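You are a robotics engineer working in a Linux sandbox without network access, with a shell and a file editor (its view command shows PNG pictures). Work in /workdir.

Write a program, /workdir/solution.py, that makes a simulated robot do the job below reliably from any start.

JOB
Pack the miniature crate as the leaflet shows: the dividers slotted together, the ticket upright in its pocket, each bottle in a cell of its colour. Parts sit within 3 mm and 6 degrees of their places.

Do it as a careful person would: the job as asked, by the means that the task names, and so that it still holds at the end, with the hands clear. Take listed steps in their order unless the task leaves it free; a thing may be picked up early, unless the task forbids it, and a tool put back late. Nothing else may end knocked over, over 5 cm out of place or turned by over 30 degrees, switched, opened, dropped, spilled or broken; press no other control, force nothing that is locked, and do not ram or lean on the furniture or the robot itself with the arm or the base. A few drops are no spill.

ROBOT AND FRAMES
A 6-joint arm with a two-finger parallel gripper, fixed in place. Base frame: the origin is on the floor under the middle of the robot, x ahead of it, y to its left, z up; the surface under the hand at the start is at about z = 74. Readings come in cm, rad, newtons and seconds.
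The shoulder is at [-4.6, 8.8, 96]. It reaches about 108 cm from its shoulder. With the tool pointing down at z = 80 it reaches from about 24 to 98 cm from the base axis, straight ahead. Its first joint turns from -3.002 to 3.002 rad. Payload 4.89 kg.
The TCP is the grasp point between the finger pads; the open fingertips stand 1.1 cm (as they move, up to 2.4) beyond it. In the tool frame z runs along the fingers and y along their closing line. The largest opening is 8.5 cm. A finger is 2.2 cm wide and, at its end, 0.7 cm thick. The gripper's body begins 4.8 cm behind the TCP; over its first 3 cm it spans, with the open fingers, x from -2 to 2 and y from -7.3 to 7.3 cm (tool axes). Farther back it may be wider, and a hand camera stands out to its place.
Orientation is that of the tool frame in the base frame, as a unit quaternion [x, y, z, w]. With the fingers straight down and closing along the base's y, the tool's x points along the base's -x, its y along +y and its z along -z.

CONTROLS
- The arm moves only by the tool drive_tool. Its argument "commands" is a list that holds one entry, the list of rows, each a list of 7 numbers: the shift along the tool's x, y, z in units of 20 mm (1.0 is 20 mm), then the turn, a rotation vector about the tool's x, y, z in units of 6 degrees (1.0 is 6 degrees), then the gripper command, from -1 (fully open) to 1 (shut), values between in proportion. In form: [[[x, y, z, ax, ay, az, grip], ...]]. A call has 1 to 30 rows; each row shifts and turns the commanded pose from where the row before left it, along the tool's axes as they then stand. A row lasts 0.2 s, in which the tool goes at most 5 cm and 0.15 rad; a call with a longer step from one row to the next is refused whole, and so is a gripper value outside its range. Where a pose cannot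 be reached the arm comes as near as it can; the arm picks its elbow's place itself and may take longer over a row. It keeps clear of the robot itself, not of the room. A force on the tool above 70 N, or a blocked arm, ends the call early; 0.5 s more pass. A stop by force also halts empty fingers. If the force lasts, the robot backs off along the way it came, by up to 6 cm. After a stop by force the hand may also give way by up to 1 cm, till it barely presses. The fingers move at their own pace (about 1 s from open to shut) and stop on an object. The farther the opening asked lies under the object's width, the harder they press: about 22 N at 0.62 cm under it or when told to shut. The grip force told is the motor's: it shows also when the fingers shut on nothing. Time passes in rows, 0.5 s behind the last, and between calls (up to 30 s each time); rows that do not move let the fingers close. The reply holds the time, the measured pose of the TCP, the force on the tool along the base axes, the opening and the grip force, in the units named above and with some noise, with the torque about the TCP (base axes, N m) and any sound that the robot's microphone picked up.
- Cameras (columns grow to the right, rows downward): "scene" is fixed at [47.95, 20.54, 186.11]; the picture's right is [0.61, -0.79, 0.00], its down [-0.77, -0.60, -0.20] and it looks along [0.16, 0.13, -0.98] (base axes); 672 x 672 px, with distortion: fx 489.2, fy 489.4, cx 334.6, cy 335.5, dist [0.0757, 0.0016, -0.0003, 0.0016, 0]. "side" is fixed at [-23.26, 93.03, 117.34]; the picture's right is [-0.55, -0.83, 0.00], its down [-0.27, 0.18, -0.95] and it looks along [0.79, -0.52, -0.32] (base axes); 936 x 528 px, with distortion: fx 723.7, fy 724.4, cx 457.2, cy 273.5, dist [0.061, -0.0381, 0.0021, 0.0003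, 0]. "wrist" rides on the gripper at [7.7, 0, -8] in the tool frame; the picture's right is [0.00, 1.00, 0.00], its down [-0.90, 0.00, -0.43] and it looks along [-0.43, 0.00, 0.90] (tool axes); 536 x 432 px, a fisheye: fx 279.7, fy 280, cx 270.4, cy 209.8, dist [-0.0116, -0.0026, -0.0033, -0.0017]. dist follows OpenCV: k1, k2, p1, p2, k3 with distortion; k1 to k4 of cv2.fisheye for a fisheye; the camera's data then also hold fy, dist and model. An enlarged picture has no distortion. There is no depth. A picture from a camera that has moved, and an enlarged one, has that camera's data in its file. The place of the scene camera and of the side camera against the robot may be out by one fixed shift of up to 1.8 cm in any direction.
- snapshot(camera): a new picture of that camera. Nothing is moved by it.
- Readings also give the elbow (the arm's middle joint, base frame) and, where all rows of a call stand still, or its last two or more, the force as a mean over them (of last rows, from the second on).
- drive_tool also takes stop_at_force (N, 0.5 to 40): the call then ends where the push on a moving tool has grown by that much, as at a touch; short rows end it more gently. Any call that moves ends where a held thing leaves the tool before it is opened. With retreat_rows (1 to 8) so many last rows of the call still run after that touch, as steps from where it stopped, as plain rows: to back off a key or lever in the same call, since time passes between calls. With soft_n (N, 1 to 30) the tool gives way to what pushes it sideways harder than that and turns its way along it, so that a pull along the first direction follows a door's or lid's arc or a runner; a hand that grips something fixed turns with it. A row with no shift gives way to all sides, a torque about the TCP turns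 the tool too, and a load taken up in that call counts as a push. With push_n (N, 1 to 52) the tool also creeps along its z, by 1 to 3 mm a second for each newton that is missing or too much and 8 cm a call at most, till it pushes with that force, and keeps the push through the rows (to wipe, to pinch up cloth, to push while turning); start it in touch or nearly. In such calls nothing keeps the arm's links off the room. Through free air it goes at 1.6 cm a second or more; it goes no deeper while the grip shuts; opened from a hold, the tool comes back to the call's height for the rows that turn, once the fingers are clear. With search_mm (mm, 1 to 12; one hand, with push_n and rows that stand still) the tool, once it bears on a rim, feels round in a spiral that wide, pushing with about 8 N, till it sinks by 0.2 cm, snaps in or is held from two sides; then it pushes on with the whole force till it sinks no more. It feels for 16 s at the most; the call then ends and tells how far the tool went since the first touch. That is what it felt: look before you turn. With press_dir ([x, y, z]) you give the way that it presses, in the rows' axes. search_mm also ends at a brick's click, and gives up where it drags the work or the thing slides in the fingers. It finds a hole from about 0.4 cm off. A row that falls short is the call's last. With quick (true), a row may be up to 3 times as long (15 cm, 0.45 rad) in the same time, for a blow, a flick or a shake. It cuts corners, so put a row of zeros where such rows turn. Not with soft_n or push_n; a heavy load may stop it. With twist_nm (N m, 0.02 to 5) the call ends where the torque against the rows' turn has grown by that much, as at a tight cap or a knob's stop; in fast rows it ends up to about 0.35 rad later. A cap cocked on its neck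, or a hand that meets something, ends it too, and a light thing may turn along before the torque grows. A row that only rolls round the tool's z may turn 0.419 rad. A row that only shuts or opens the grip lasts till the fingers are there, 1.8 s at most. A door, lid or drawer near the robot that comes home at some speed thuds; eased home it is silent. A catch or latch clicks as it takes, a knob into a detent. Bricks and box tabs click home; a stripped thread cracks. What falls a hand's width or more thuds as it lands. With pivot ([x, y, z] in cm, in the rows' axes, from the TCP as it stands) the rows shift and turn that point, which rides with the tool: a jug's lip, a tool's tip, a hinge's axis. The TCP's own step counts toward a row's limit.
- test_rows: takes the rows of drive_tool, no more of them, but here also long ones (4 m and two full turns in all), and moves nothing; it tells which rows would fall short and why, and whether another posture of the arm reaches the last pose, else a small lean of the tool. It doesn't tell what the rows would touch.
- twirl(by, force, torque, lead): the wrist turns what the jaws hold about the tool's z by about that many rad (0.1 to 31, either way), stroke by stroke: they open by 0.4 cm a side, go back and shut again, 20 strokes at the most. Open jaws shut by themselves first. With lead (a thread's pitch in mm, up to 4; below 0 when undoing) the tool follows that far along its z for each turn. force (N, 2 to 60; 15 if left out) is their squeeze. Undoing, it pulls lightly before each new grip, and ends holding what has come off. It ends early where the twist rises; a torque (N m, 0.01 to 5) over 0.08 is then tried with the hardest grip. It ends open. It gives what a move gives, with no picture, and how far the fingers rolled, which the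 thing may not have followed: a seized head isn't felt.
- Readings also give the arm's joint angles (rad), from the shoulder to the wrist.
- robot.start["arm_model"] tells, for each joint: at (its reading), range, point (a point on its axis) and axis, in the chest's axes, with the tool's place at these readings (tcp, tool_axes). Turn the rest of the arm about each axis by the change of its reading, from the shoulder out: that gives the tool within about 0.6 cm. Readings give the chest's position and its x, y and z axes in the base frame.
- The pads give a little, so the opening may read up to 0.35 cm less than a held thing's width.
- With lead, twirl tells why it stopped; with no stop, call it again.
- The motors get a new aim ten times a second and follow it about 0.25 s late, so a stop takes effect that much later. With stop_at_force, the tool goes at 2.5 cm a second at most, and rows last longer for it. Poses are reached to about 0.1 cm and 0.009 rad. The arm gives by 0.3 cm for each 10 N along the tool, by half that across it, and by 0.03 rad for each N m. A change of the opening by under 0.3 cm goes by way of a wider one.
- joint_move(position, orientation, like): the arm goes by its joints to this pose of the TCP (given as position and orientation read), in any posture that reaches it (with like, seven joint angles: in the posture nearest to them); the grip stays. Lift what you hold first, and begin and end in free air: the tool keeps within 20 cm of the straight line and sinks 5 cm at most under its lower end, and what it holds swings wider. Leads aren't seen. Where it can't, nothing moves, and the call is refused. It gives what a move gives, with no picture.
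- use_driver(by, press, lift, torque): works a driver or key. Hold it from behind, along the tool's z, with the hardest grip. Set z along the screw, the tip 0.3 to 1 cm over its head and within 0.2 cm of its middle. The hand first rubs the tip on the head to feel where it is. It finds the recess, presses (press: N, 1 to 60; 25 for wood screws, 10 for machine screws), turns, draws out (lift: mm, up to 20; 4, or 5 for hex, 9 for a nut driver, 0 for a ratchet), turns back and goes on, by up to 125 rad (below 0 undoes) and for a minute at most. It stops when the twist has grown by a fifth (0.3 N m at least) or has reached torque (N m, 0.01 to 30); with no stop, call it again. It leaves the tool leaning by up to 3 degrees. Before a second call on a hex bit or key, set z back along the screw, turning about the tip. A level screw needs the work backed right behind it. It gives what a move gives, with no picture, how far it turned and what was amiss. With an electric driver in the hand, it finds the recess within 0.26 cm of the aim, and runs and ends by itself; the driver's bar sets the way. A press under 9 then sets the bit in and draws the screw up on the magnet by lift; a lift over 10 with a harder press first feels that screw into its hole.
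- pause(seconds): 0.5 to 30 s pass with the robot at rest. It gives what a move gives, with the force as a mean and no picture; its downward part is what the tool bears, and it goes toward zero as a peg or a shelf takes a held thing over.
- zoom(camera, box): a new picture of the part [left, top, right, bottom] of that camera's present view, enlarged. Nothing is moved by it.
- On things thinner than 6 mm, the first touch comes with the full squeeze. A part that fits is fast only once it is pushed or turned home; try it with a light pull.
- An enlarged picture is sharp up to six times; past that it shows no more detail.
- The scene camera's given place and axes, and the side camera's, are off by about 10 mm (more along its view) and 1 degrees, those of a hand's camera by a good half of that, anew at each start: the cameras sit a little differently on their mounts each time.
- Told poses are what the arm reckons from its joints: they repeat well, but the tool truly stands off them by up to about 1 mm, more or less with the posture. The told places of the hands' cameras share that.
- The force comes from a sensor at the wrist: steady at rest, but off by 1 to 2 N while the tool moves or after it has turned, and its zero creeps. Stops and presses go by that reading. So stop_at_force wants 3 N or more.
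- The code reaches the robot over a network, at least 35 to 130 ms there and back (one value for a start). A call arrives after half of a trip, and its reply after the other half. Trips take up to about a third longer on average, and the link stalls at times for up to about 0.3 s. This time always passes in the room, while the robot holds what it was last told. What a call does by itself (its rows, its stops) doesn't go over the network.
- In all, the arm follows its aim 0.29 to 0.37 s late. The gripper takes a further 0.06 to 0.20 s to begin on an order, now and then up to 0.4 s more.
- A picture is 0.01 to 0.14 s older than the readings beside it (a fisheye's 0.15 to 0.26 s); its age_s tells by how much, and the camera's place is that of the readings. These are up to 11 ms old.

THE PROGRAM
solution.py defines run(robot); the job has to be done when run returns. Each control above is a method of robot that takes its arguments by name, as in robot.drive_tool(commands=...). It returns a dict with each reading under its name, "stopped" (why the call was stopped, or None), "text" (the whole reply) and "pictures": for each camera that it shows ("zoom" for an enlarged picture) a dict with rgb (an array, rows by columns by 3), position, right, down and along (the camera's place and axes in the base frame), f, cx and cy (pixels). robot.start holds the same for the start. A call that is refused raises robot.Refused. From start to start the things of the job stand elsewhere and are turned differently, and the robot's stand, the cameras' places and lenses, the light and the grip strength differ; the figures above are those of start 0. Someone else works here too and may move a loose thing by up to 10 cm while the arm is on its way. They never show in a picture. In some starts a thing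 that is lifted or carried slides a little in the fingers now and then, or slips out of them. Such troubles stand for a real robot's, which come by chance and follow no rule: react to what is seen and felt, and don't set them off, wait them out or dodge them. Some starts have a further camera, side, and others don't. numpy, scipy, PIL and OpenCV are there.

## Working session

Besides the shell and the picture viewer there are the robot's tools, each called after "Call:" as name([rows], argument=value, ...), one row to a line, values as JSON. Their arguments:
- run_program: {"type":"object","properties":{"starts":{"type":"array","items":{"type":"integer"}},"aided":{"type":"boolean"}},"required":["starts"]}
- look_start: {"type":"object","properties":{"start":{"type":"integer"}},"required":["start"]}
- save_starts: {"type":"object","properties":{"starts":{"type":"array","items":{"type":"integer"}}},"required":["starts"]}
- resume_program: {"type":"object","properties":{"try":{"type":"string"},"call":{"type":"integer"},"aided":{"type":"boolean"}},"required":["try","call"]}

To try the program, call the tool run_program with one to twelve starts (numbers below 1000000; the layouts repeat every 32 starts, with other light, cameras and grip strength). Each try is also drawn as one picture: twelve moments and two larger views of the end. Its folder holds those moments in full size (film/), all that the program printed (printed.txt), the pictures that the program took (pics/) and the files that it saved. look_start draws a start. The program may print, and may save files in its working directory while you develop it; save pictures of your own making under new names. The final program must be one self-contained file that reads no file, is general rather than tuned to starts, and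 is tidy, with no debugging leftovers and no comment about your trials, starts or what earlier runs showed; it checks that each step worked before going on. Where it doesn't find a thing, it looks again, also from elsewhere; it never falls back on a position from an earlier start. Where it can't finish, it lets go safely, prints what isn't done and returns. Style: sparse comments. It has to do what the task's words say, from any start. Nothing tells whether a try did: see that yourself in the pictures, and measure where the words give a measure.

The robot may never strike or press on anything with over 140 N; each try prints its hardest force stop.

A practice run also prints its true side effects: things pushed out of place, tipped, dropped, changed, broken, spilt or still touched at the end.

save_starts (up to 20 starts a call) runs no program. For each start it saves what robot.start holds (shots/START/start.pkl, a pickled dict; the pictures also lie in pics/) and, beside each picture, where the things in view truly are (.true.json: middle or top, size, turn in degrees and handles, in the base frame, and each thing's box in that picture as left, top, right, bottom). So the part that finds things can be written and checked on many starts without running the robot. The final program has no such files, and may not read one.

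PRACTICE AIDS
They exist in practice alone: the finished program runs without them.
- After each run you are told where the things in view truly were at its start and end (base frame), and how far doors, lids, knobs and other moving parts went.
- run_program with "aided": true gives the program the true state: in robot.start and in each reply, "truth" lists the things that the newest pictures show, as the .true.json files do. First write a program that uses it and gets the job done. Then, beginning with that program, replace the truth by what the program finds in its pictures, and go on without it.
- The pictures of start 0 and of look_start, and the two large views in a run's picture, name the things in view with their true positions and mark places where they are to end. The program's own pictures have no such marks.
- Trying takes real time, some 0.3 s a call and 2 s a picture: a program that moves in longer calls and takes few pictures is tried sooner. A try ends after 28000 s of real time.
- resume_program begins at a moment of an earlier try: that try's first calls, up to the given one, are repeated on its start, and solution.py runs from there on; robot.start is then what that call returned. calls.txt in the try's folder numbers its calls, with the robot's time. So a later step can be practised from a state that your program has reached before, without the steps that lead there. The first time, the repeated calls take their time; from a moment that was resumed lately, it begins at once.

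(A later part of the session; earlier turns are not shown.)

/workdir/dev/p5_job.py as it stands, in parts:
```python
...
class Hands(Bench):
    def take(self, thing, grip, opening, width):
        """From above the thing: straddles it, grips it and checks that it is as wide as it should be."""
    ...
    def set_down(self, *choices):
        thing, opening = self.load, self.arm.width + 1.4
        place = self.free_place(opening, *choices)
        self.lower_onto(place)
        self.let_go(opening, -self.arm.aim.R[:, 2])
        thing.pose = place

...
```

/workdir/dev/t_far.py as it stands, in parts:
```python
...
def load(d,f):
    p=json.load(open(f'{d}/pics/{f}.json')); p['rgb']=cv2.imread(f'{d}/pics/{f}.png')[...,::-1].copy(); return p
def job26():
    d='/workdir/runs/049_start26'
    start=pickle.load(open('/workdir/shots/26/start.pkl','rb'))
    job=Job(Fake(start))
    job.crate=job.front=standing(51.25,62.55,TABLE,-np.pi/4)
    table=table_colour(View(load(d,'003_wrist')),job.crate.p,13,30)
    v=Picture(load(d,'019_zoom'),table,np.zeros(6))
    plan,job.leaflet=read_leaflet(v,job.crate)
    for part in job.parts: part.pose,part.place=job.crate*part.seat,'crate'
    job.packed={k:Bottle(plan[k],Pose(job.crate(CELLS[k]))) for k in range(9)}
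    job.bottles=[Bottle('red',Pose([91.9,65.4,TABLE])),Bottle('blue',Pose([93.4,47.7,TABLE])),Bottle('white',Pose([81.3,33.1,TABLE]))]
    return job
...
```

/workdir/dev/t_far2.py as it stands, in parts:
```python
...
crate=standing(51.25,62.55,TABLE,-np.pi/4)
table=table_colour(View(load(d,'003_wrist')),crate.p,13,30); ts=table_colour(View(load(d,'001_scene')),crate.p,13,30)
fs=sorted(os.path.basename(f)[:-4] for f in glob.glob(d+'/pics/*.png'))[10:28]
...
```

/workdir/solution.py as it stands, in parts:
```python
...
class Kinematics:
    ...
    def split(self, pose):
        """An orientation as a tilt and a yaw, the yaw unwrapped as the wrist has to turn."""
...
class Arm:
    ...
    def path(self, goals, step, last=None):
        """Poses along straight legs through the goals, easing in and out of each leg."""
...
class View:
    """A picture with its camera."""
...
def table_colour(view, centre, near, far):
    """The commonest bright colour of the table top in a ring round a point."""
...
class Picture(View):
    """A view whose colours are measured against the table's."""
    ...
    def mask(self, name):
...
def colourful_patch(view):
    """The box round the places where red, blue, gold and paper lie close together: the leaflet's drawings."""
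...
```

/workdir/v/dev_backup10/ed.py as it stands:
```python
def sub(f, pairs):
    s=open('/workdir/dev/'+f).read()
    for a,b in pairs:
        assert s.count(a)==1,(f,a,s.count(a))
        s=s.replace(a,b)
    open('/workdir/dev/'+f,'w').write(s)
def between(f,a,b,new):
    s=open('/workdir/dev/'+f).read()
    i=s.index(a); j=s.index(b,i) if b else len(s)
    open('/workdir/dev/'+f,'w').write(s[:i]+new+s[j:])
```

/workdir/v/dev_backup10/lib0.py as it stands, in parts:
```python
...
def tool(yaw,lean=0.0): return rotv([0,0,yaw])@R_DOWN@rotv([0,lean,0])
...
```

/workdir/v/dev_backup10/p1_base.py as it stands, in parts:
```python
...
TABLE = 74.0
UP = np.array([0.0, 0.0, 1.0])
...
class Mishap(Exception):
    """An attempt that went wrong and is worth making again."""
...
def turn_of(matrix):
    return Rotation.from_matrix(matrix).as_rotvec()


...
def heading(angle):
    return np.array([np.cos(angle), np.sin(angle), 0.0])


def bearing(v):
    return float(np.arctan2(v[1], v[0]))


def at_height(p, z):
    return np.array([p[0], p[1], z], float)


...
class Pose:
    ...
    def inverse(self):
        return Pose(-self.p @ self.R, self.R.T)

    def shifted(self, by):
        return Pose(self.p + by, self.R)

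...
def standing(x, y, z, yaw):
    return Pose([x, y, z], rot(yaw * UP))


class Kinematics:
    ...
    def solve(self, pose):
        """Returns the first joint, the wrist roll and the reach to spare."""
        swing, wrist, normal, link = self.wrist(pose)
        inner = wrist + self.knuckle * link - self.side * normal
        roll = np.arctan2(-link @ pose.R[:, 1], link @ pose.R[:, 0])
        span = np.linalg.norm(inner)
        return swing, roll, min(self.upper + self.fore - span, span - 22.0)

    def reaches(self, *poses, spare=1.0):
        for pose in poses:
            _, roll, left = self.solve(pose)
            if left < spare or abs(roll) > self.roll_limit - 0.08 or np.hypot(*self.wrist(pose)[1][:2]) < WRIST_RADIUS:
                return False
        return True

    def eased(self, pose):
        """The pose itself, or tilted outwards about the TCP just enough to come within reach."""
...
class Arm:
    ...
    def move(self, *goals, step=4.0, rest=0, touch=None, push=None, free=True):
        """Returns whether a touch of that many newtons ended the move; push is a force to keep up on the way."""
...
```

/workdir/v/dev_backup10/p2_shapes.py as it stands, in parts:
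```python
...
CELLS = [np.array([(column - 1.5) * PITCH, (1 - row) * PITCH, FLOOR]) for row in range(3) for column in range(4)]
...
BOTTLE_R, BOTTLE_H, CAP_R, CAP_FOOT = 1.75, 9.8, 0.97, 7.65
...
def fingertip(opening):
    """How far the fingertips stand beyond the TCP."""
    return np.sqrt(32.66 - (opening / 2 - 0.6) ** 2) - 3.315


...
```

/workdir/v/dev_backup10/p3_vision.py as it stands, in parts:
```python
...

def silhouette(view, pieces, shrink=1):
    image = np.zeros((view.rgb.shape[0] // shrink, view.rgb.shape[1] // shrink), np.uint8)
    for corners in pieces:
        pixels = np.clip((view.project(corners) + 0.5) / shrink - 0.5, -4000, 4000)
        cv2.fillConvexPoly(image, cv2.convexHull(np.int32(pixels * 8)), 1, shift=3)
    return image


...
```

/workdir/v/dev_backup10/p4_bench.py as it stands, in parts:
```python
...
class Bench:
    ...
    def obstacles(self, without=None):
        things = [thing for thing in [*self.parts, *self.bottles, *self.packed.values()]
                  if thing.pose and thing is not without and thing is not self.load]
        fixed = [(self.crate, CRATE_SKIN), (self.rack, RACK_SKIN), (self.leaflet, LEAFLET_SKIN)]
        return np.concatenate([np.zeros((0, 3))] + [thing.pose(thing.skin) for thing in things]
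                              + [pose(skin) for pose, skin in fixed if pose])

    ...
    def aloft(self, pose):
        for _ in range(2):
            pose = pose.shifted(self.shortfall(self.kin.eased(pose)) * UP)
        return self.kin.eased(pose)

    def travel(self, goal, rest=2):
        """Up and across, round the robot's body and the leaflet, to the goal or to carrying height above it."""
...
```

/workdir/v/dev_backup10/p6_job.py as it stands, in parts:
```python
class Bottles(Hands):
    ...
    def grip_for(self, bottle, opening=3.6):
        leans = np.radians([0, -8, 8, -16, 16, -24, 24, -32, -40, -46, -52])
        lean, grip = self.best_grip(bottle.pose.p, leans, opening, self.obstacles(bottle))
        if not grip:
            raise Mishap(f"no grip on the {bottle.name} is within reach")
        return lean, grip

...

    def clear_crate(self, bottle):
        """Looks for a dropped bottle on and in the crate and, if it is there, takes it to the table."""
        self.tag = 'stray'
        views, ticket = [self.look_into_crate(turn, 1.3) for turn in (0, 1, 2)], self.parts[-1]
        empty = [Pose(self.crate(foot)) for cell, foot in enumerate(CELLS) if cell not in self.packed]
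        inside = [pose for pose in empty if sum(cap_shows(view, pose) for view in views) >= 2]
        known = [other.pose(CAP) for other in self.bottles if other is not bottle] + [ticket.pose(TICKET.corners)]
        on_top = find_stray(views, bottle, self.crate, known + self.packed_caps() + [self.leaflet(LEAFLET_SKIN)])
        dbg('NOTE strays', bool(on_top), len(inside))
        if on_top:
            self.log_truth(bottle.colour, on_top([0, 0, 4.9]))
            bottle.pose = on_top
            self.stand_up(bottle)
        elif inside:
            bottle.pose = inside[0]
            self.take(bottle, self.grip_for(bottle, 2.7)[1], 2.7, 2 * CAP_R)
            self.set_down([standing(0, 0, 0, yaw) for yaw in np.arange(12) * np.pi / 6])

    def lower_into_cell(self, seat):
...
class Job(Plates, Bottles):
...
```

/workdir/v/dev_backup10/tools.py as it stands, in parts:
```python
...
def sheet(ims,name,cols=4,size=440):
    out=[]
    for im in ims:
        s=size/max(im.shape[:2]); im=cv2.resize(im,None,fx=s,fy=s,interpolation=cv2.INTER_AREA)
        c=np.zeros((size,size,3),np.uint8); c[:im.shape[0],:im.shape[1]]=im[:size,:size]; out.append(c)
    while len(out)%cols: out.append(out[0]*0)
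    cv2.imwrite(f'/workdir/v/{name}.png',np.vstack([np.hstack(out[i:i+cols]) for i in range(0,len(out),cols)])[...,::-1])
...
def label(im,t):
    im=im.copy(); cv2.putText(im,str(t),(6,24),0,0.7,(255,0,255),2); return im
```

View /workdir/v/t.png

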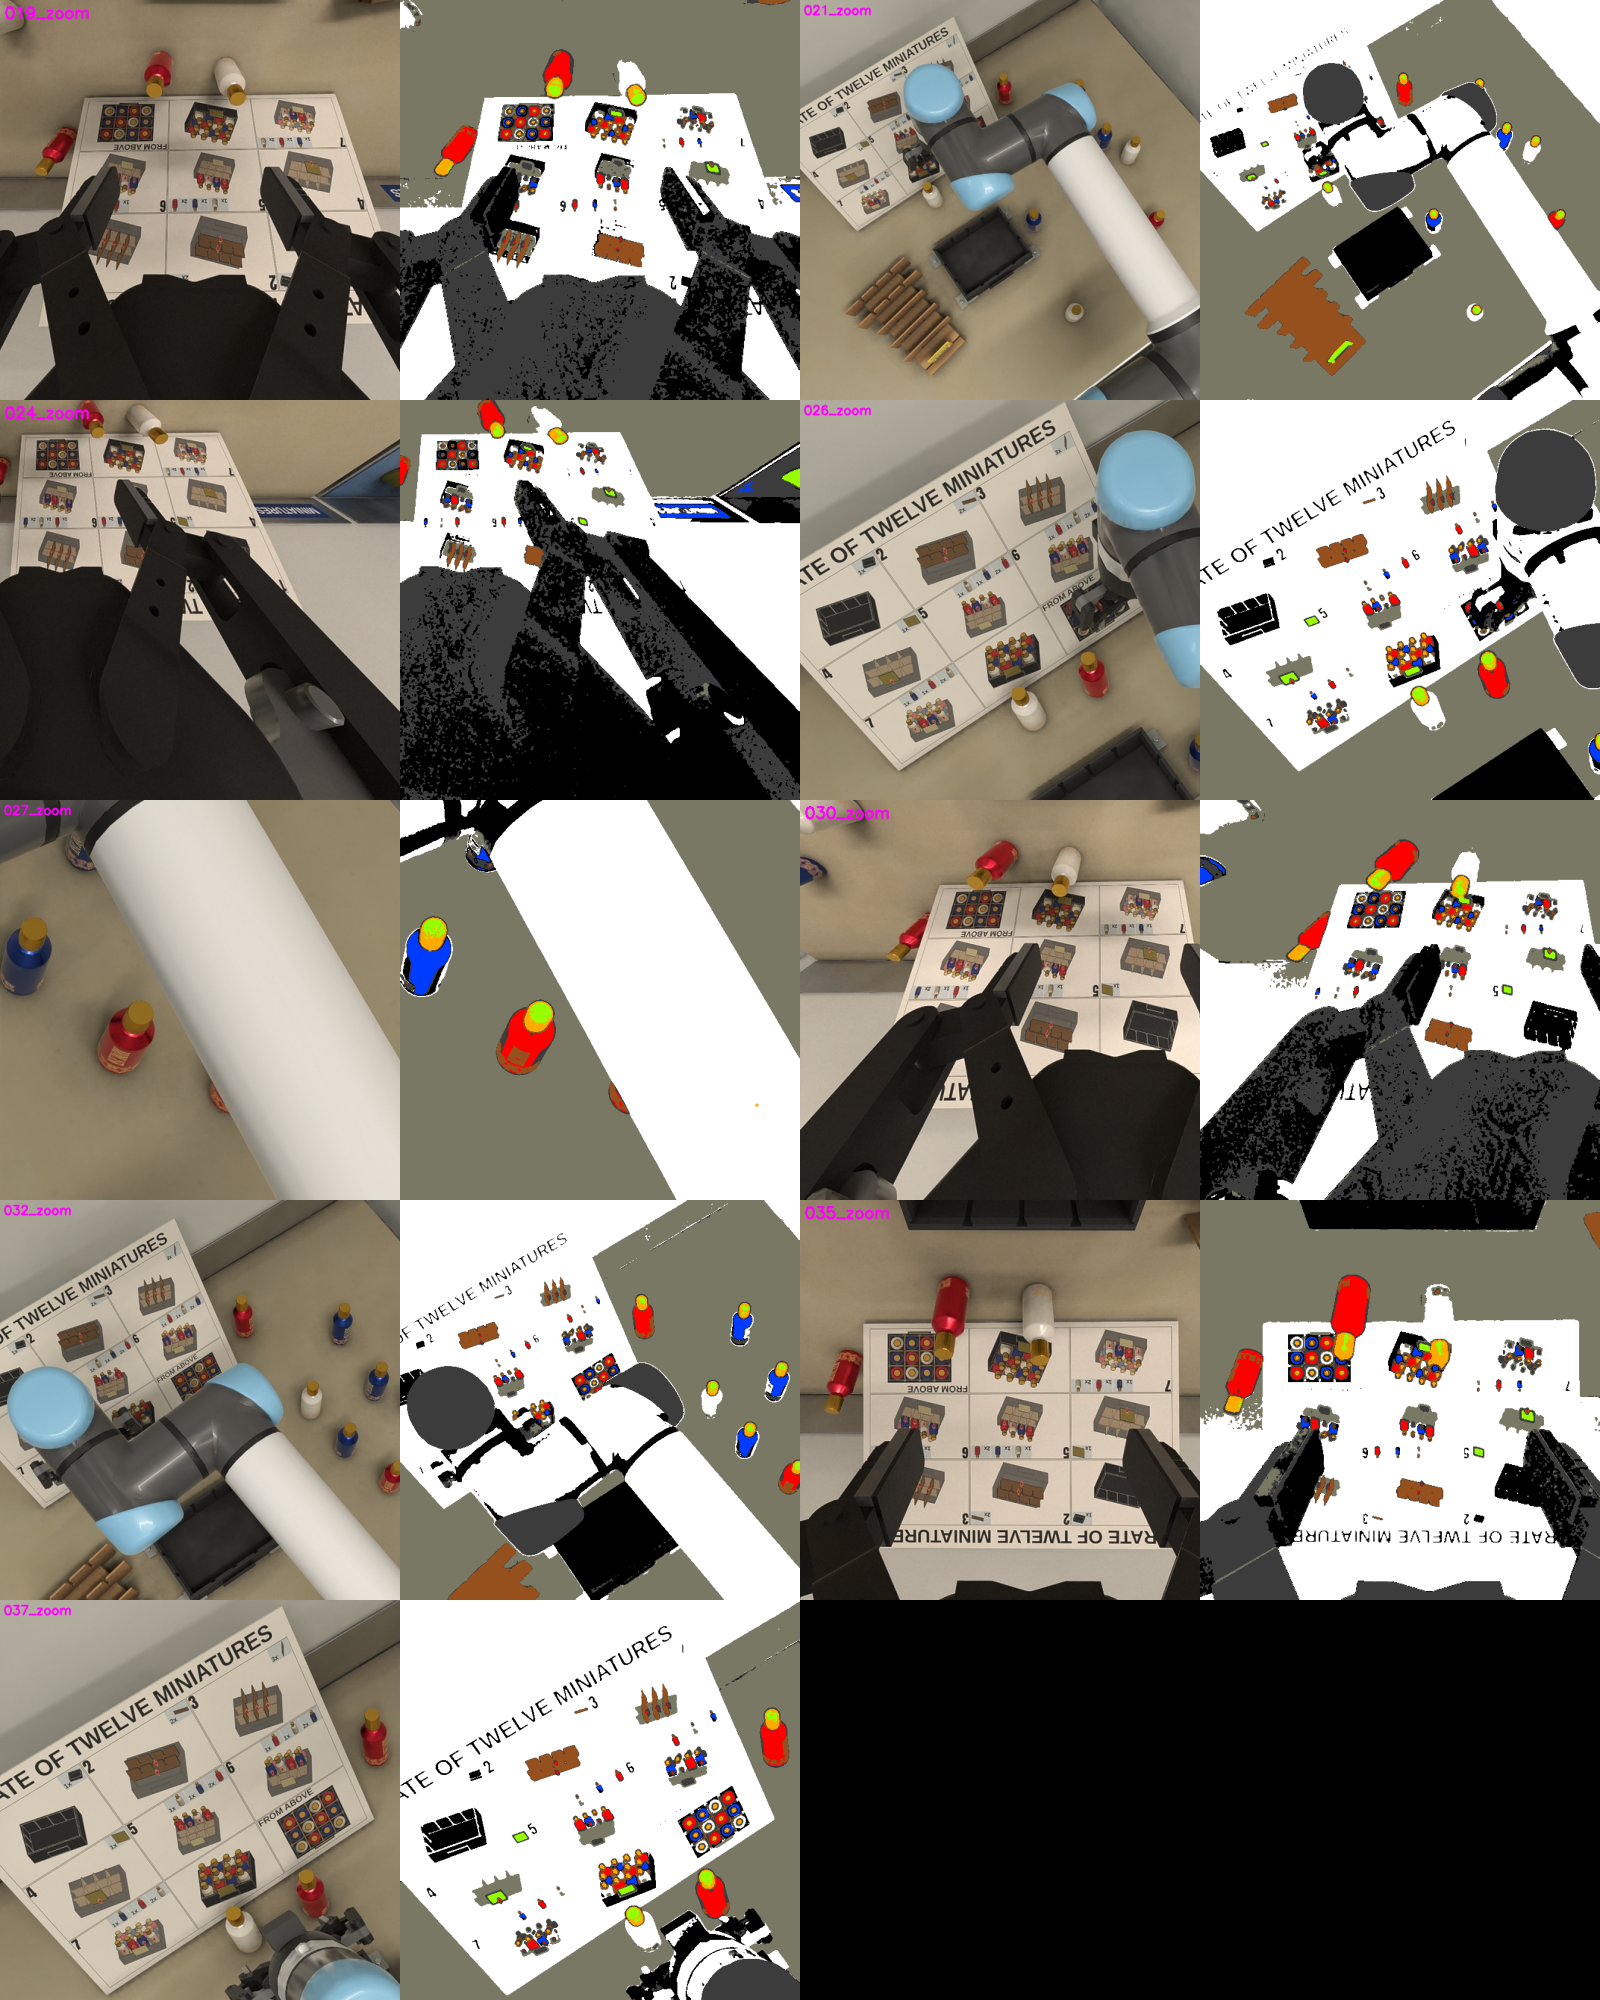

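```bash
cd /workdir/dev; python3 - <<'E'
s=open('t_far.py').read()
s=s.replace("load(d,'003_wrist')","load(d,'001_scene')").replace("019_zoom","037_zoom")
open('t_far.py','w').write(s)
E
python3 t_far.py
```

```text
[77.89948511 69.92677084 78.16553206] -43.981313633498736 [13.21779602  6.46497794 -4.16553206]
81.69657192420362 24.20300471430792 10.002333536980865 13.400398014745935
-90 
-84 
-78 
-72 210:sp0.6/1.1 r0 rm-0.8  225:sp0.8/1.3 r0 rm-3.3
-66 210:sp1.1/1.5 r0 rm-0.7  225:sp1.3/1.7 r0 rm-2.7
-60 210:sp1.2/1.5 r0 rm-0.7  225:sp1.4/1.7 r1 rm-1.1  239:sp0.2/0.5 r0 rm-1.3
-54 210:sp0.9/1.1 r0 rm-0.7  225:sp1.1/1.3 r1 rm0.3  239:sp0.0/0.2 r0 rm0.8
-48 210:sp0.2/0.3 r0 rm-0.5  225:sp0.4/0.4 r0 rm0.3
-42 
-36 
-30 
-24 
-18 
-12 
-6 
0 
6 
12 
18 
24 
30 
36 
42 
48 30:sp0.2/0.3 r0 rm-0.5  45:sp0.4/0.4 r0 rm0.3
54 30:sp0.9/1.1 r0 rm-0.7  45:sp1.1/1.3 r1 rm0.3  59:sp0.0/0.2 r0 rm0.8
60 30:sp1.2/1.5 r1 rm-0.7  45:sp1.4/1.7 r1 rm-1.1  59:sp0.2/0.5 r0 rm-1.3
66 30:sp1.1/1.5 r1 rm-0.7  45:sp1.3/1.7 r1 rm-2.7
72 30:sp0.6/1.1 r0 rm-0.8  45:sp0.8/1.3 r0 rm-3.3
78 
84 
90 
```

```bash
cd /workdir/dev; cat mkx.py; cat x_common.py | head -40; cat > x_reach.py <<'E'
def run(robot):
    job = Job(robot); arm = job.arm
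    foot = np.array([96.0, 52.0, 0]); b = bearing(foot - job.kin.foot)
    for lean, dz in ((-58, 92), (-54, 90)):
        R = tool(b + 0.15 + np.pi, np.radians(lean))
        at = lambda r: Pose(at_height(job.kin.foot + r * heading(b), dz), R)
        arm.move(Pose(at(80).p + 10 * UP, tool(b + np.pi)), step=3)
        arm.move(at(104), step=3, rest=3)
        for r in np.arange(106, 109.6, 0.3):
            try:
                arm.move(at(r), step=0.3, rest=2, free=False)
            except Mishap as m:
                print('mishap', m)
            miss = at(r).inverse() * arm.pose
            print(lean, round(r, 1), 'spare %.2f' % job.kin.solve(at(r))[2], 'miss', miss.p.round(2), turn_of(miss.R).round(3))
        arm.move(at(100), step=1)
E
python3 mkx.py x_reach.py
```

```text
import sys,os
files=[f for f in ('p1_base','p2_shapes','p3_vision','p4_bench','p5_job','p6_job') if os.path.exists(f'/workdir/dev/{f}.py')]
src=''.join(open(f'/workdir/dev/{f}.py').read() for f in files)+''.join('\n\n'+open(a).read() for a in sys.argv[1:])
open('/workdir/solution.py','w').write(src); compile(src,'s','exec')
HOMES = [[30.48, 50.64, 106.21], [20.53, 49.43, 107.94], [54.79, 11.68, 102.02], [8.44, 48.1, 105.53], [5.67, 49.42, 102.11], [0.83, 45.22, 101.77], [53.98, 15.22, 105.59], [44.63, 27.65, 100.51], [54.28, 27.56, 99.64], [62.6, 6.53, 100.75], [53.46, 4.62, 107.92], [31.3, 40.09, 109.55], [-0.32, 50.82, 103.99], [54.51, 12.94, 106.11], [40.26, 27.91, 108.34], [33.56, 39.16, 99.47]]

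def layout_of(robot):
    return int(np.linalg.norm(np.array(HOMES) - robot.start['position'], axis=1).argmin())

def things_of(job):
    return (job.truth.get('things') if isinstance(job.truth, dict) else job.truth) or []

def drop(job, part, towards, height, shift=(0, 0), turn=0.0):
    """towards: +1 falls to the rack's +y"""
    job.pick_plate(part)
    h = part.plate.height
    foot = job.rack * Pose([shift[0], part.slot.p[1] + shift[1] + 0.35 * towards, RACK_TOP + height], rot([0, 0, turn]) @ rot([-0.25 * towards, 0, 0]))
    goal = foot * Pose([0, 0, h])
    if goal.R[:, 0] @ part.pose.R[:, 0] < 0:
        goal = goal * standing(0, 0, 0, np.pi)
    if max(map(abs, shift)) > 0.5 or turn:
        job.travel(goal * job.held.inverse())
    job.arm.move(job.kin.eased(goal * job.held.inverse()), step=1.0, rest=1)
    job.load = job.held = None
    job.arm.fingers(1.6)
    job.arm.move(job.kin.eased(job.arm.aim.shifted(7 * UP)), step=2.0)
```

Call:
run_program(starts=[26], aided=true)

```text
start 26: the program ran to its end; ended at 53 s after 30 calls; force stops 0; side effects: none; picture: runs/051_start26/film.png
truly, at the start (base frame, cm): long divider middle [37.5, 80.2, 77.6], turned -34.0 degrees; long divider middle [39.8, 83.5, 77.6], turned -34.0 degrees; short divider middle [30.8, 70.3, 77.6], turned -34.0 degrees; short divider middle [33.0, 73.6, 77.6], turned -34.0 degrees; short divider middle [35.3, 76.9, 77.6], turned -34.0 degrees; batch ticket middle [28.6, 67.0, 77.9], turned -34.0 degrees; round red miniature middle [64.8, 25.9, 78.9], turned -143.0 degrees; round blue miniature middle [71.7, 43.6, 78.9], turned 107.0 degrees; round white miniature middle [41.6, 40.6, 78.9], turned 132.0 degrees; round red miniature middle [91.9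, 65.4, 78.9], turned -18.0 degrees; round blue miniature middle [60.4, 52.7, 78.9], turned -46.0 degrees; round white miniature middle [81.3, 33.1, 78.9], turned -27.0 degrees; round red miniature middle [66.6, 35.0, 78.9], turned -106.0 degrees; round blue miniature middle [93.4, 47.7, 78.9], turned -45.0 degrees; round white miniature middle [62.4, 76.7, 78.9], turned -170.0 degrees; round red miniature middle [68.6, 69.1, 78.9], turned 103.0 degrees
truly, at the end (base frame, cm): long divider middle [37.5, 80.2, 77.6], turned -34.0 degrees; long divider middle [39.8, 83.5, 77.6], turned -34.0 degrees; short divider middle [30.8, 70.3, 77.6], turned -34.0 degrees; short divider middle [33.0, 73.6, 77.6], turned -34.0 degrees; short divider middle [35.3, 76.9, 77.6], turned -34.0 degrees; batch ticket middle [28.6, 67.0, 77.9], turned -34.0 degrees; round red miniature middle [64.8, 25.9, 78.9], turned -143.0 degrees; round blue miniature middle [71.7, 43.6, 78.9], turned 107.0 degrees; round white miniature middle [41.6, 40.6, 78.9], turned 132.0 degrees; round red miniature middle [91.9, 65.4, 78.9], turned -18.0 degrees; round blue miniature middle [60.4, 52.7, 78.9], turned -46.0 degrees; round white miniature middle [81.3, 33.1, 78.9], turned -27.0 degrees; round red miniature middle [66.6, 35.0, 78.9], turned -106.0 degrees; round blue miniature middle [93.4, 47.7, 78.9], turned -45.0 degrees; round white miniature middle [62.4, 76.7, 78.9], turned -170.0 degrees; round red miniature middle [68.6, 69.1, 78.9], turned 103.0 degrees
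-58 106.0 spare 2.52 miss [-0.01 -0.06 -0.02] [-0.002  0.003  0.001]
-58 106.3 spare 2.21 miss [ 0.   -0.07 -0.02] [-0.002  0.003  0.001]
-58 106.6 spare 1.91 miss [ 0.02 -0.02 -0.02] [-0.002  0.003  0.001]
-58 106.9 spare 1.60 miss [ 0.01 -0.03 -0.09] [-0.002  0.003  0.001]
-58 107.2 spare 1.30 miss [ 0.04 -0.03 -0.07] [-0.002  0.003  0.001]
-58 107.5 spare 1.00 miss [ 0.03 -0.03 -0.07] [-0.002  0.003  0.001]
-58 107.8 spare 0.69 miss [ 0.01 -0.06 -0.11] [-0.002  0.003  0.001]
-58 108.1 spare 0.39 miss [ 0.   -0.04 -0.09] [-0.002  0.003  0.001]
-58 108.4 spare 0.08 miss [ 0.06 -0.05 -0.07] [-0.002  0.001  0.001]
-58 108.7 spare -0.22 miss [-0.02 -0.12 -0.23] [-0.002  0.003  0.001]
-58 109.0 spare -0.53 miss [-0.18 -0.17 -0.48] [-0.002  0.003  0.001]
-58 109.3 spare -0.83 miss [-0.34 -0.21 -0.73] [-0.002  0.003  0.001]
-54 106.0 spare 2.15 miss [ 0.01 -0.05  0.  ] [ 0.002 -0.002 -0.004]
-54 106.3 spare 1.85 miss [-0.   -0.02  0.01] [ 0.002 -0.002 -0.004]
-54 106.6 spare 1.54 miss [-0.   -0.07 -0.03] [-0.    -0.002 -0.003]
-54 106.9 spare 1.24 miss [ 0.03 -0.03  0.  ] [-0.    -0.002 -0.003]
-54 107.2 spare 0.94 miss [-0.03 -0.09 -0.08] [-0.    -0.002 -0.003]
-54 107.5 spare 0.63 miss [-0.02 -0.08 -0.01] [ 0.002 -0.002 -0.004]
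-54 107.8 spare 0.33 miss [-0.04 -0.06 -0.01] [ 0.002 -0.002 -0.004]
-54 108.1 spare 0.02 miss [-0.02 -0.04  0.  ] [-0.    -0.002 -0.003]
-54 108.4 spare -0.28 miss [-0.2  -0.09 -0.24] [-0.    -0.002 -0.003]
-54 108.7 spare -0.58 miss [-0.34 -0.24 -0.44] [-0.    -0.002 -0.003]
-54 109.0 spare -0.89 miss [-0.52 -0.28 -0.68] [-0.    -0.002 -0.003]
-54 109.3 spare -1.19 miss [-0.7  -0.33 -0.93] [-0.002  0.007 -0.006]
```

```bash
cd /workdir/dev; cp /workdir/v/final_1.py /workdir/solution.py; cat > t_leaf.py <<'E'
from t_far import *
def panel_boxes(view):
    size = int(view.f[0] * 0.07) | 1
    near = lambda name, k=1: cv2.blur(view.mask(name), (k * size, k * size))
    score = np.minimum(near("red"), near("blue")) * near("white", 4)
    out=[]
    for _ in range(2):
        y, x = np.unravel_index(score.argmax(), score.shape)
        out.append((x - 3 * size, y - 3 * size, x + 3 * size, y + 3 * size))
        score[max(0, y - size):y + size, max(0, x - size):x + size] = 0
    return out
if __name__=='__main__':
  ims=[]
  for d in sorted(glob.glob('/workdir/runs/04[6-9]_*')):
    fs=sorted(os.path.basename(f)[:-4] for f in glob.glob(d+'/pics/*.png'))
    w=[f for f in fs if 'wrist' in f]
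    if len(w)<3: continue
    calls=[l.split()[-1] for l in open(d+'/calls.txt')][:45]
    p=load(d,w[1]); cr=np.array(p['position'])
    table=table_colour(View(p),cr,13,30)
    v=Picture(load(d,w[2]),table,np.zeros(6)); im=v.rgb.copy()
    for b,c in zip(panel_boxes(v),((0,255,0),(0,200,255))): cv2.rectangle(im,(int(b[0]),int(b[1])),(int(b[2]),int(b[3])),c,2)
    for b in colourful_patch(v): cv2.rectangle(im,(int(b[0]),int(b[1])),(int(b[2]),int(b[3])),(255,0,255),1)
    print(d[-11:],''.join(c[0] for c in calls))
    ims.append(label(im,d[-7:]))
  sheet(ims,'t',4,400)
E
python3 t_leaf.py
```

```text
047_start16 sdsdzdzdzdzdzdszszzdszszzdszszdszsdzzsdsdzddd
047_start17 sdsdzdzdzdzdzdszsdzzsdsdzdddddzdddddddddddddd
047_start18 sdsdzdzdzdzdzdszszzzdszszdszszdszsdzzsdsdzddd
047_start19 sdsdzdzdzdzdzdszszdszszdszsdzzdzdddddzddddddd
047_start20 sdsdsdzdzdzdzdzdszszzdszszdszsdzzsdsdzdddddzd
048_start21 sdsdzdzdzdzdzdszszdszszsdzzdzdddddzdddddddddd
048_start22 sdsdzdzdzdzdzdszsdzzsdsdzdddddzdddddddddddddd
048_start23 sdsdzdzdzdzdzdszszzdszszsdzzdzdddddzddddddddd
048_start24 sdsdzdzdzdzdzdszszzdszszzdszszzdszsdzzdzddddd
048_start25 sdsdsdzdzdzdzdzdszszzdszszdszsdzzsdsdzdddddzd
049_start26 sdsdzdzdzdzdzdszszdszszzdszszdszszsdzzdzddddd
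049_start27 sdsdzdzdzdzdzdszszdszzszdszsdsdzzdzdddddzdddd
049_start28 sdsdsdzdzdzdzdzdszzszdszszzdszszdszszsdzzdzdd
049_start29 sdsdzdzdzdzdzdszsdzzsdssdssdzdddddzdddddddddd
049_start30 sdsdzdzdzdzdzdszszdszszdszszsdzzdzdddddzddddd
049_start31 sdsdzdzdzdzdzdszszdszszzdszszsdzzdzdddddzdddd
```

View /workdir/v/t.png

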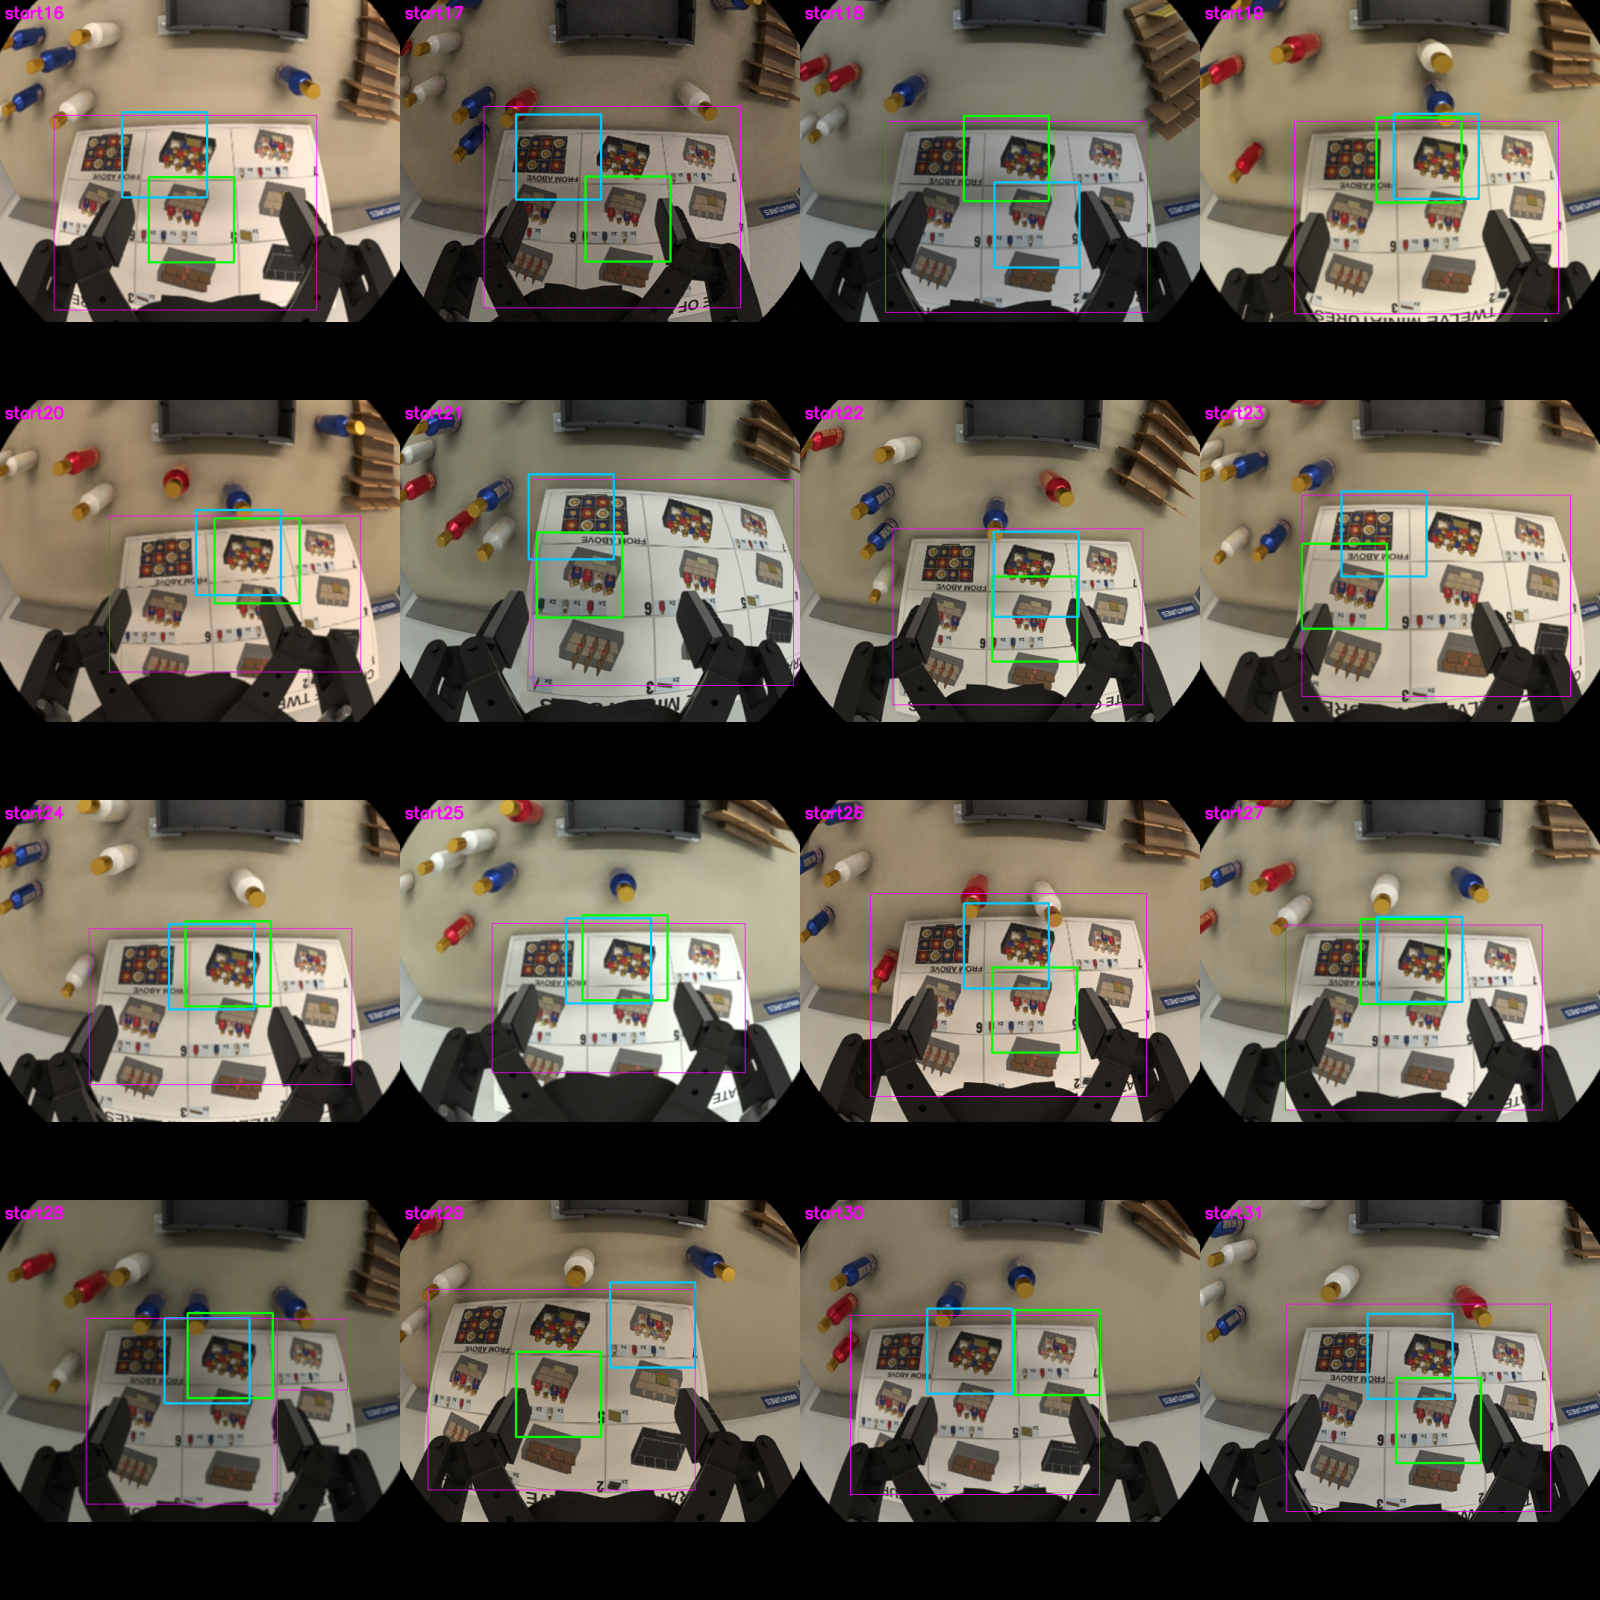

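```bash
cd /workdir/dev; mkdir -p ../v/dev_backup11; cp p*.py ../v/dev_backup11/; grep -n "colourful_patch" -A8 p3_vision.py | head -20; grep -n "def read_plan" -A16 p4_bench.py; sed -n 1,75p p6_job.py; grep -n "def fill_cell" -A30 p6_job.py; cat ed.py
```

```text
270:def colourful_patch(view):
271-    """The box round the places where red, blue, gold and paper lie close together: the leaflet's drawings."""
272-    size = int(view.f[0] * 0.16) | 1
273-    near = [cv2.blur(view.mask(name), (size, size)) > least for name, least in (("red", 0.002), ("white", 0.25))]
274-    near.append(cv2.blur(view.mask("table"), (size, size)) < 0.3)
275-    stats = cv2.connectedComponentsWithStats(cv2.dilate(np.uint8(np.all(near, 0)), np.ones((size, size))))[2]
276-    return [(x, y, x + w, y + h) for x, y, w, h, _ in sorted(stats[1:], key=lambda s: -s[4])[:3]]
277-
278-
186:    def read_plan(self):
187-        self.tag = 'leaflet'
188-        for x, y, z, lean in ((4, 7, 31, 0.15), (14, 5, 30, 0.2), (-8, 5, 30, 0.2), (0, -6, 26, 0.6),
189-                              (25, -20, 36, 0.6), (-25, -20, 36, 0.6)):
190-            self.view_from(self.front([x, y, z]), self.front.yaw + np.pi / 2, lean)
191-            for name in ("wrist", "scene"):
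192-                for patch in colourful_patch(self.look(name)):
193-                    reading = read_leaflet(self.look(name, box=patch), self.crate)
194-                    if reading and all(reading[0].count(colour) == 4 for colour in COLOURS):
195-                        plan, self.leaflet = reading
196-                        dbg('plan', plan, (self.front.inverse() * self.leaflet).p.round(1), np.degrees(self.leaflet.yaw))
197-                        return plan
198-        raise Trouble("the leaflet could not be read")
199-
200-    def locate_rack(self):
201-        self.tag = 'rack'
202-        racked = [part for part in self.parts if part.place == "rack"]
class Bottles(Hands):
    def cap_grip(self, yaw, lean):
        R = tool(yaw, lean)
        return Pose(np.array([0, 0, BOTTLE_H - 1.1]) - (fingertip(2 * CAP_R) - 1.0) * R[:, 2], R)

    def best_grip(self, foot, leans, opening, obstacles):
        """The cap grip on a bottle standing here that is in reach, has room and needs the least lean and turn."""
        roll, options = self.kin.solve(self.arm.aim)[1], []
        for lean, yaw in itertools.product(leans, self.crate.yaw + np.arange(24) * np.pi / 12):
            grip = self.cap_grip(yaw, lean)
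            pose = Pose(foot) * grip
            if self.kin.reaches(pose, pose.shifted(3 * UP)):
                options.append((abs(lean) + 0.15 * (lean > 0) + 0.04 * abs(self.kin.solve(pose)[1] - roll), lean, grip))
        best = (np.inf, None, None)
        for cost, lean, grip in sorted(options, key=lambda option: option[0]):
            if cost < best[0]:
                pose = Pose(foot) * grip
                room = min(self.room(self.kin.eased(pose.shifted(rise * UP)), opening, obstacles) for rise in (0, 5))
                if room > 0.05:
                    best = min(best, (cost + 0.5 * max(0, 1 - room) ** 2, lean, grip), key=lambda option: option[0])
        return best[1:]

    def choose_bottle(self, colour):
        """The nearest loose bottle of that colour, once any that was dropped or is missing has been looked for."""
        wanted = lambda: [bottle for bottle in self.bottles if bottle.colour == colour]
        if self.dropped or not wanted():
            self.clear_crate(self.dropped or Bottle(colour, None))
            if self.survey():
                self.dropped = None
        if not wanted():
            raise Trouble(f"no {colour} bottle was found")
        return min(wanted(), key=lambda bottle: flat_distance(bottle.middle, self.crate.p) + 30 * bottle.failures)

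    def grip_for(self, bottle, opening=3.6):
        leans = np.radians([0, -8, 8, -16, 16, -24, 24, -32, -40, -46, -52])
        lean, grip = self.best_grip(bottle.pose.p, leans, opening, self.obstacles(bottle))
        if not grip:
            raise Mishap(f"no grip on the {bottle.name} is within reach")
        return lean, grip

    def sight_bottle(self, bottle):
        """Goes above a bottle and finds its exact pose."""
        for _ in range(3):
            expected, upright = bottle.middle, bottle.upright
            if upright:
                self.arm.opening = 6.0
                self.travel(self.aloft(Pose(bottle.pose.p) * self.grip_for(bottle)[1]).shifted(2.5 * UP))
            else:
                self.view_from(expected + 23 * UP, bearing(expected - self.kin.foot) + np.arange(4) * np.pi / 2, -0.2)
            self.tag = 'bottle hover'
            view = self.look(points=at_height(expected, TABLE) + lathe([(0, 9), (10, 7)]))
            if bottle not in self.notice_bottles(view):
                if bottle in self.bottles:
                    self.bottles.remove(bottle)
                self.notice_bottles(self.look())
                raise Mishap(f"the {bottle.name} is not where it was")
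            if flat_distance(bottle.middle, expected) < 2 and bottle.upright == upright:
                break
        sigma = (1, 1, 0, 0, 0, 0) if bottle.upright else (0, 1, 1, 0.2, 0, 0)
        fit = Fit([view], bottle.pieces, bottle.pose, sigma, (0.6, 0.3, 0.15), bottle_edges)
        dbg('fit', np.round(fit.shift, 2), round(fit.support, 2), 'moved', (fit.pose([0, 0, 4.9]) - expected).round(1))
        self.log_truth(bottle.colour, fit.pose([0, 0, 4.9]))
        bottle.pose = fit.pose

    def lying_grips(self, bottle):
        """Grips across a lying bottle, the handiest first: their slant, the opening, the width and the hand's pose."""
        yaw, slants = bearing(bottle.pose.R[:, 2]), np.radians([45, 52, 38, 30, 15, 0, -15, -30, -45])
        spots = ((4.6, BOTTLE_R), (3.2, BOTTLE_R), (1.8, BOTTLE_R), (8.9, CAP_R))
        rolls, raised = (0, 0.25, -0.25, 0.45, -0.45), rot(np.arcsin(bottle.pose.R[2, 2]) * heading(yaw - np.pi / 2))
        for roll, slant, play, (along, radius), flip in itertools.product(rolls, slants, (1.7, 0.7), spots, (0, 1)):
            R = raised @ rot(roll * heading(yaw)) @ tool(yaw + flip * np.pi, slant if flip else -slant)
            corner = 1.1 * abs(np.sin(slant)) + (radius + play / 2 + 0.75) * abs(np.sin(roll))
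            depth = min(0.7 * radius, (BOTTLE_R - 0.3 - corner) / np.cos(slant))
            if depth > 0.15:
                grasp = Pose(bottle.pose([0, 0, along]) - (fingertip(2 * radius) - depth) * R[:, 2], R)
136:    def fill_cell(self, cell, colour):
137-        arm, bottle = self.arm, self.upright_bottle(colour)
138-        lean, grip = self.grip_for(bottle)
139-        foot = self.crate(CELLS[cell])
140-        _, placing = self.best_grip(foot, [lean], 2.7, self.obstacles(bottle))
141-        if not placing:
142-            raise Mishap("the hand has no room at the cell")
143-        self.take(bottle, grip, 3.6, 2 * CAP_R)
144-        if not self.lower_into_cell(standing(*foot, bearing(placing.R[:, 1]) - bearing(grip.R[:, 1]))):
145-            raise Mishap(f"the {bottle.name} does not enter its cell")
146-        self.dropped = bottle
147-        self.let_go(2.7)
148-        bottle.pose = Pose(foot)
149-        arm.opening = 6.0
150-        arm.move(self.kin.eased(arm.aim.shifted(3 * UP)), rest=2)
151-        self.tag = 'bottle placed'
152-        if not (cap_shows(self.look(points=self.crate(CRATE * [1.1, 1.2, 1.8])), bottle.pose)
153-                or any(cap_shows(self.look_into_crate(turn), bottle.pose) for turn in (0, 1))):
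154-            raise Mishap(f"the {bottle.name} is not in its cell")
155-        self.log_truth(bottle.colour, bottle.middle)
156-        self.dropped = None
157-        self.bottles.remove(bottle)
158-        self.packed[cell] = bottle
159-
160-
161-class Job(Plates, Bottles):
162-    def insist(self, step, *things):
163-        """Makes attempts at a step until one ends without a mishap."""
164-        for attempt in range(10):
165-            try:
166-                if attempt:
def sub(f, pairs):
    s=open('/workdir/dev/'+f).read()
    for a,b in pairs:
        assert s.count(a)==1,(f,a,s.count(a))
        s=s.replace(a,b)
    open('/workdir/dev/'+f,'w').write(s)
def between(f,a,b,new):
    s=open('/workdir/dev/'+f).read()
    i=s.index(a); j=s.index(b,i) if b else len(s)
    open('/workdir/dev/'+f,'w').write(s[:i]+new+s[j:])
```

```bash
cd /workdir/dev; cat > e2.py <<'E'
from ed import *
between('p3_vision.py','def colourful_patch','def silhouette','''def leaflet_boxes(view):
    """Boxes round the places where red and paper lie close together, each followed by its overlapping quarters."""
    size = int(view.f[0] * 0.16) | 1
    near = [cv2.blur(view.mask(name), (size, size)) > least for name, least in (("red", 0.002), ("white", 0.25))]
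    near.append(cv2.blur(view.mask("table"), (size, size)) < 0.3)
    stats = cv2.connectedComponentsWithStats(cv2.dilate(np.uint8(np.all(near, 0)), np.ones((size, size))))[2]
    for x, y, w, h, _ in sorted(stats[1:], key=lambda s: -s[4])[:3]:
        yield x, y, x + w, y + h
        for v, u in itertools.product((0, 0.4), (0, 0.4)) if max(w, h) > 3 * size else ():
            yield x + u * w, y + v * h, x + (u + 0.6) * w, y + (v + 0.6) * h


''')
sub('p4_bench.py',[('colourful_patch','leaflet_boxes')])
between('p6_job.py','class Bottles','    def choose_bottle','''CAP_LEANS = np.radians([0, -8, 8, -16, 16, -24, 24, -32, -40, -46, -52, -56, -60])


class Bottles(Hands):
    def cap_grip(self, yaw, lean):
        R, beyond = tool(yaw, lean), np.interp(abs(lean), (0.85, 1.05), (1.0, 0.6))
        return Pose(np.array([0, 0, BOTTLE_H - 1.1]) - (fingertip(2 * CAP_R) - beyond) * R[:, 2], R)

    def best_grip(self, foot, leans, opening, obstacles):
        """The cap grip on a bottle standing here that has room and needs the least lean, turn and stretch."""
        now, options = self.kin.solve(self.arm.aim)[1], []
        for lean, yaw in itertools.product(leans, self.crate.yaw + np.arange(24) * np.pi / 12):
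            grip = self.cap_grip(yaw, lean)
            pose = Pose(foot) * grip
            if self.kin.reaches(pose, pose.shifted(3 * UP), spare=0.15):
                _, roll, spare = self.kin.solve(pose)
                options.append((abs(lean) + 0.15 * (lean > 0) + 0.04 * abs(roll - now) + max(0, 1 - spare), lean, grip))
        best = (np.inf, None, None)
        for cost, lean, grip in sorted(options, key=lambda option: option[0]):
            if cost < best[0]:
                pose = Pose(foot) * grip
                room = min(self.room(self.kin.eased(pose.shifted(rise * UP)), opening, obstacles) for rise in (0, 5))
                if room > 0.05:
                    best = min(best, (cost + 0.5 * max(0, 1 - room) ** 2, lean, grip), key=lambda option: option[0])
        return best[1:]

''')
sub('p6_job.py',[('''        leans = np.radians([0, -8, 8, -16, 16, -24, 24, -32, -40, -46, -52])
        lean, grip = self.best_grip(bottle.pose.p, leans, opening''','''        lean, grip = self.best_grip(bottle.pose.p, CAP_LEANS, opening'''),
('''            if upright:
                self.arm.opening = 6.0
                self.travel(self.aloft(Pose(bottle.pose.p) * self.grip_for(bottle)[1]).shifted(2.5 * UP))
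''','''            grip = upright and self.best_grip(bottle.pose.p, CAP_LEANS, 3.6, self.obstacles(bottle))[1]
            if grip:
                self.arm.opening = 6.0
                self.travel(self.aloft(Pose(bottle.pose.p) * grip).shifted(2.5 * UP))
'''),
('''        if not placing:
            raise Mishap("the hand has no room at the cell")
        self.take(bottle, grip, 3.6, 2 * CAP_R)
''','''        self.take(bottle, grip, 3.6, 2 * CAP_R)
        if not placing:
            self.stand_aside()
            raise Mishap(f"the {bottle.name} needs another grip to reach its cell")
'''),
('''            self.set_down([standing(0, 0, 0, yaw) for yaw in np.arange(12) * np.pi / 6])
''','''            self.stand_aside()
'''),
('''    def clear_crate(self''','''    def stand_aside(self):
        self.set_down([standing(0, 0, 0, yaw) for yaw in np.arange(12) * np.pi / 6])

    def clear_crate(self'''),
])
E
python3 e2.py; cat > t_far3.py <<'E'
from t_far import *
job=job26(); b=job.bottles[0]
moves=[]
def fake_move(*goals,**k):
    for p in job.arm.path(list(goals),4.0): moves.append(p)
    job.arm.aim=job.arm.pose=goals[-1]
job.arm.move=fake_move
over=Pose(job.crate([0,0,20]),tool(job.crate.yaw+np.pi/2))
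for dy in np.arange(3,-3.1,-1.0):
    row=[]
    for dx in np.arange(-3,3.1,1.0):
        job.arm.aim=job.arm.pose=over; job.load=None
        b.pose=Pose(np.array([91.9,65.4,TABLE])+job.crate.R@[dx,dy,0]); ob=job.obstacles(b)
        lean,grip=job.best_grip(b.pose.p,CAP_LEANS,3.6,ob)
        if not grip: row.append('        --          '); continue
        try:
            job.arm.opening=6.0; moves.clear()
            job.travel(job.aloft(Pose(b.pose.p)*grip).shifted(2.5*UP))
            g=Pose(b.pose.p)*grip; job.arm.opening=3.6
            fake_move(job.kin.eased(g.shifted(3.6*UP)),g)
            foot=job.crate(CELLS[9]); _,pl=job.best_grip(foot,[lean],2.7,ob)
            job.load,job.held=b,grip.inverse()
            if pl: job.travel(standing(*foot,bearing(pl.R[:,1])-bearing(grip.R[:,1]))*grip)
            row.append('%d s%.1f/%.1f r%.1f %s'%(round(np.degrees(lean)),job.kin.solve(g)[2],min(job.kin.solve(p)[2] for p in moves),min(job.room(p,3.6,ob) for p in moves),'P' if pl else 'n'))
        except Mishap as m: row.append('   blocked          ')
    print(' | '.join(row))
E
python3 t_far3.py
```

```text
        --           |         --           |         --           |         --           |         --           |         --           |         --          
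        --           |         --           |         --           |         --           |         --           |         --           |         --          
        --           |         --           |         --           | -56 s0.5/0.5 r0.3 P | -56 s0.3/0.3 r0.3 P |         --           |         --          
        --           |    blocked           | -56 s0.5/0.5 r0.7 P | -52 s1.0/1.0 r0.3 P | -56 s1.3/1.3 r0.5 P | -52 s0.7/0.7 r1.7 P | -56 s1.0/1.0 r0.3 P
        --           | -52 s1.3/1.3 r0.1 P | -52 s1.1/1.1 r0.8 P | -56 s1.3/1.3 r1.0 P | -52 s1.8/1.6 r1.3 P | -52 s1.7/1.4 r1.9 P | -52 s1.5/1.3 r2.2 P
        --           | -46 s1.4/1.2 r0.2 P | -46 s1.2/1.2 r0.7 P | -46 s1.1/1.1 r1.7 P | -46 s1.9/1.2 r1.3 P | -46 s1.7/1.6 r2.2 P | -46 s1.5/1.4 r2.5 P
        --           | -52 s1.2/1.2 r0.2 P | -40 s1.1/1.1 r0.9 P | -40 s1.8/1.4 r1.3 P | -40 s1.7/1.2 r1.3 P | -40 s1.5/1.2 r2.3 P | -40 s1.3/1.2 r3.0 P
```

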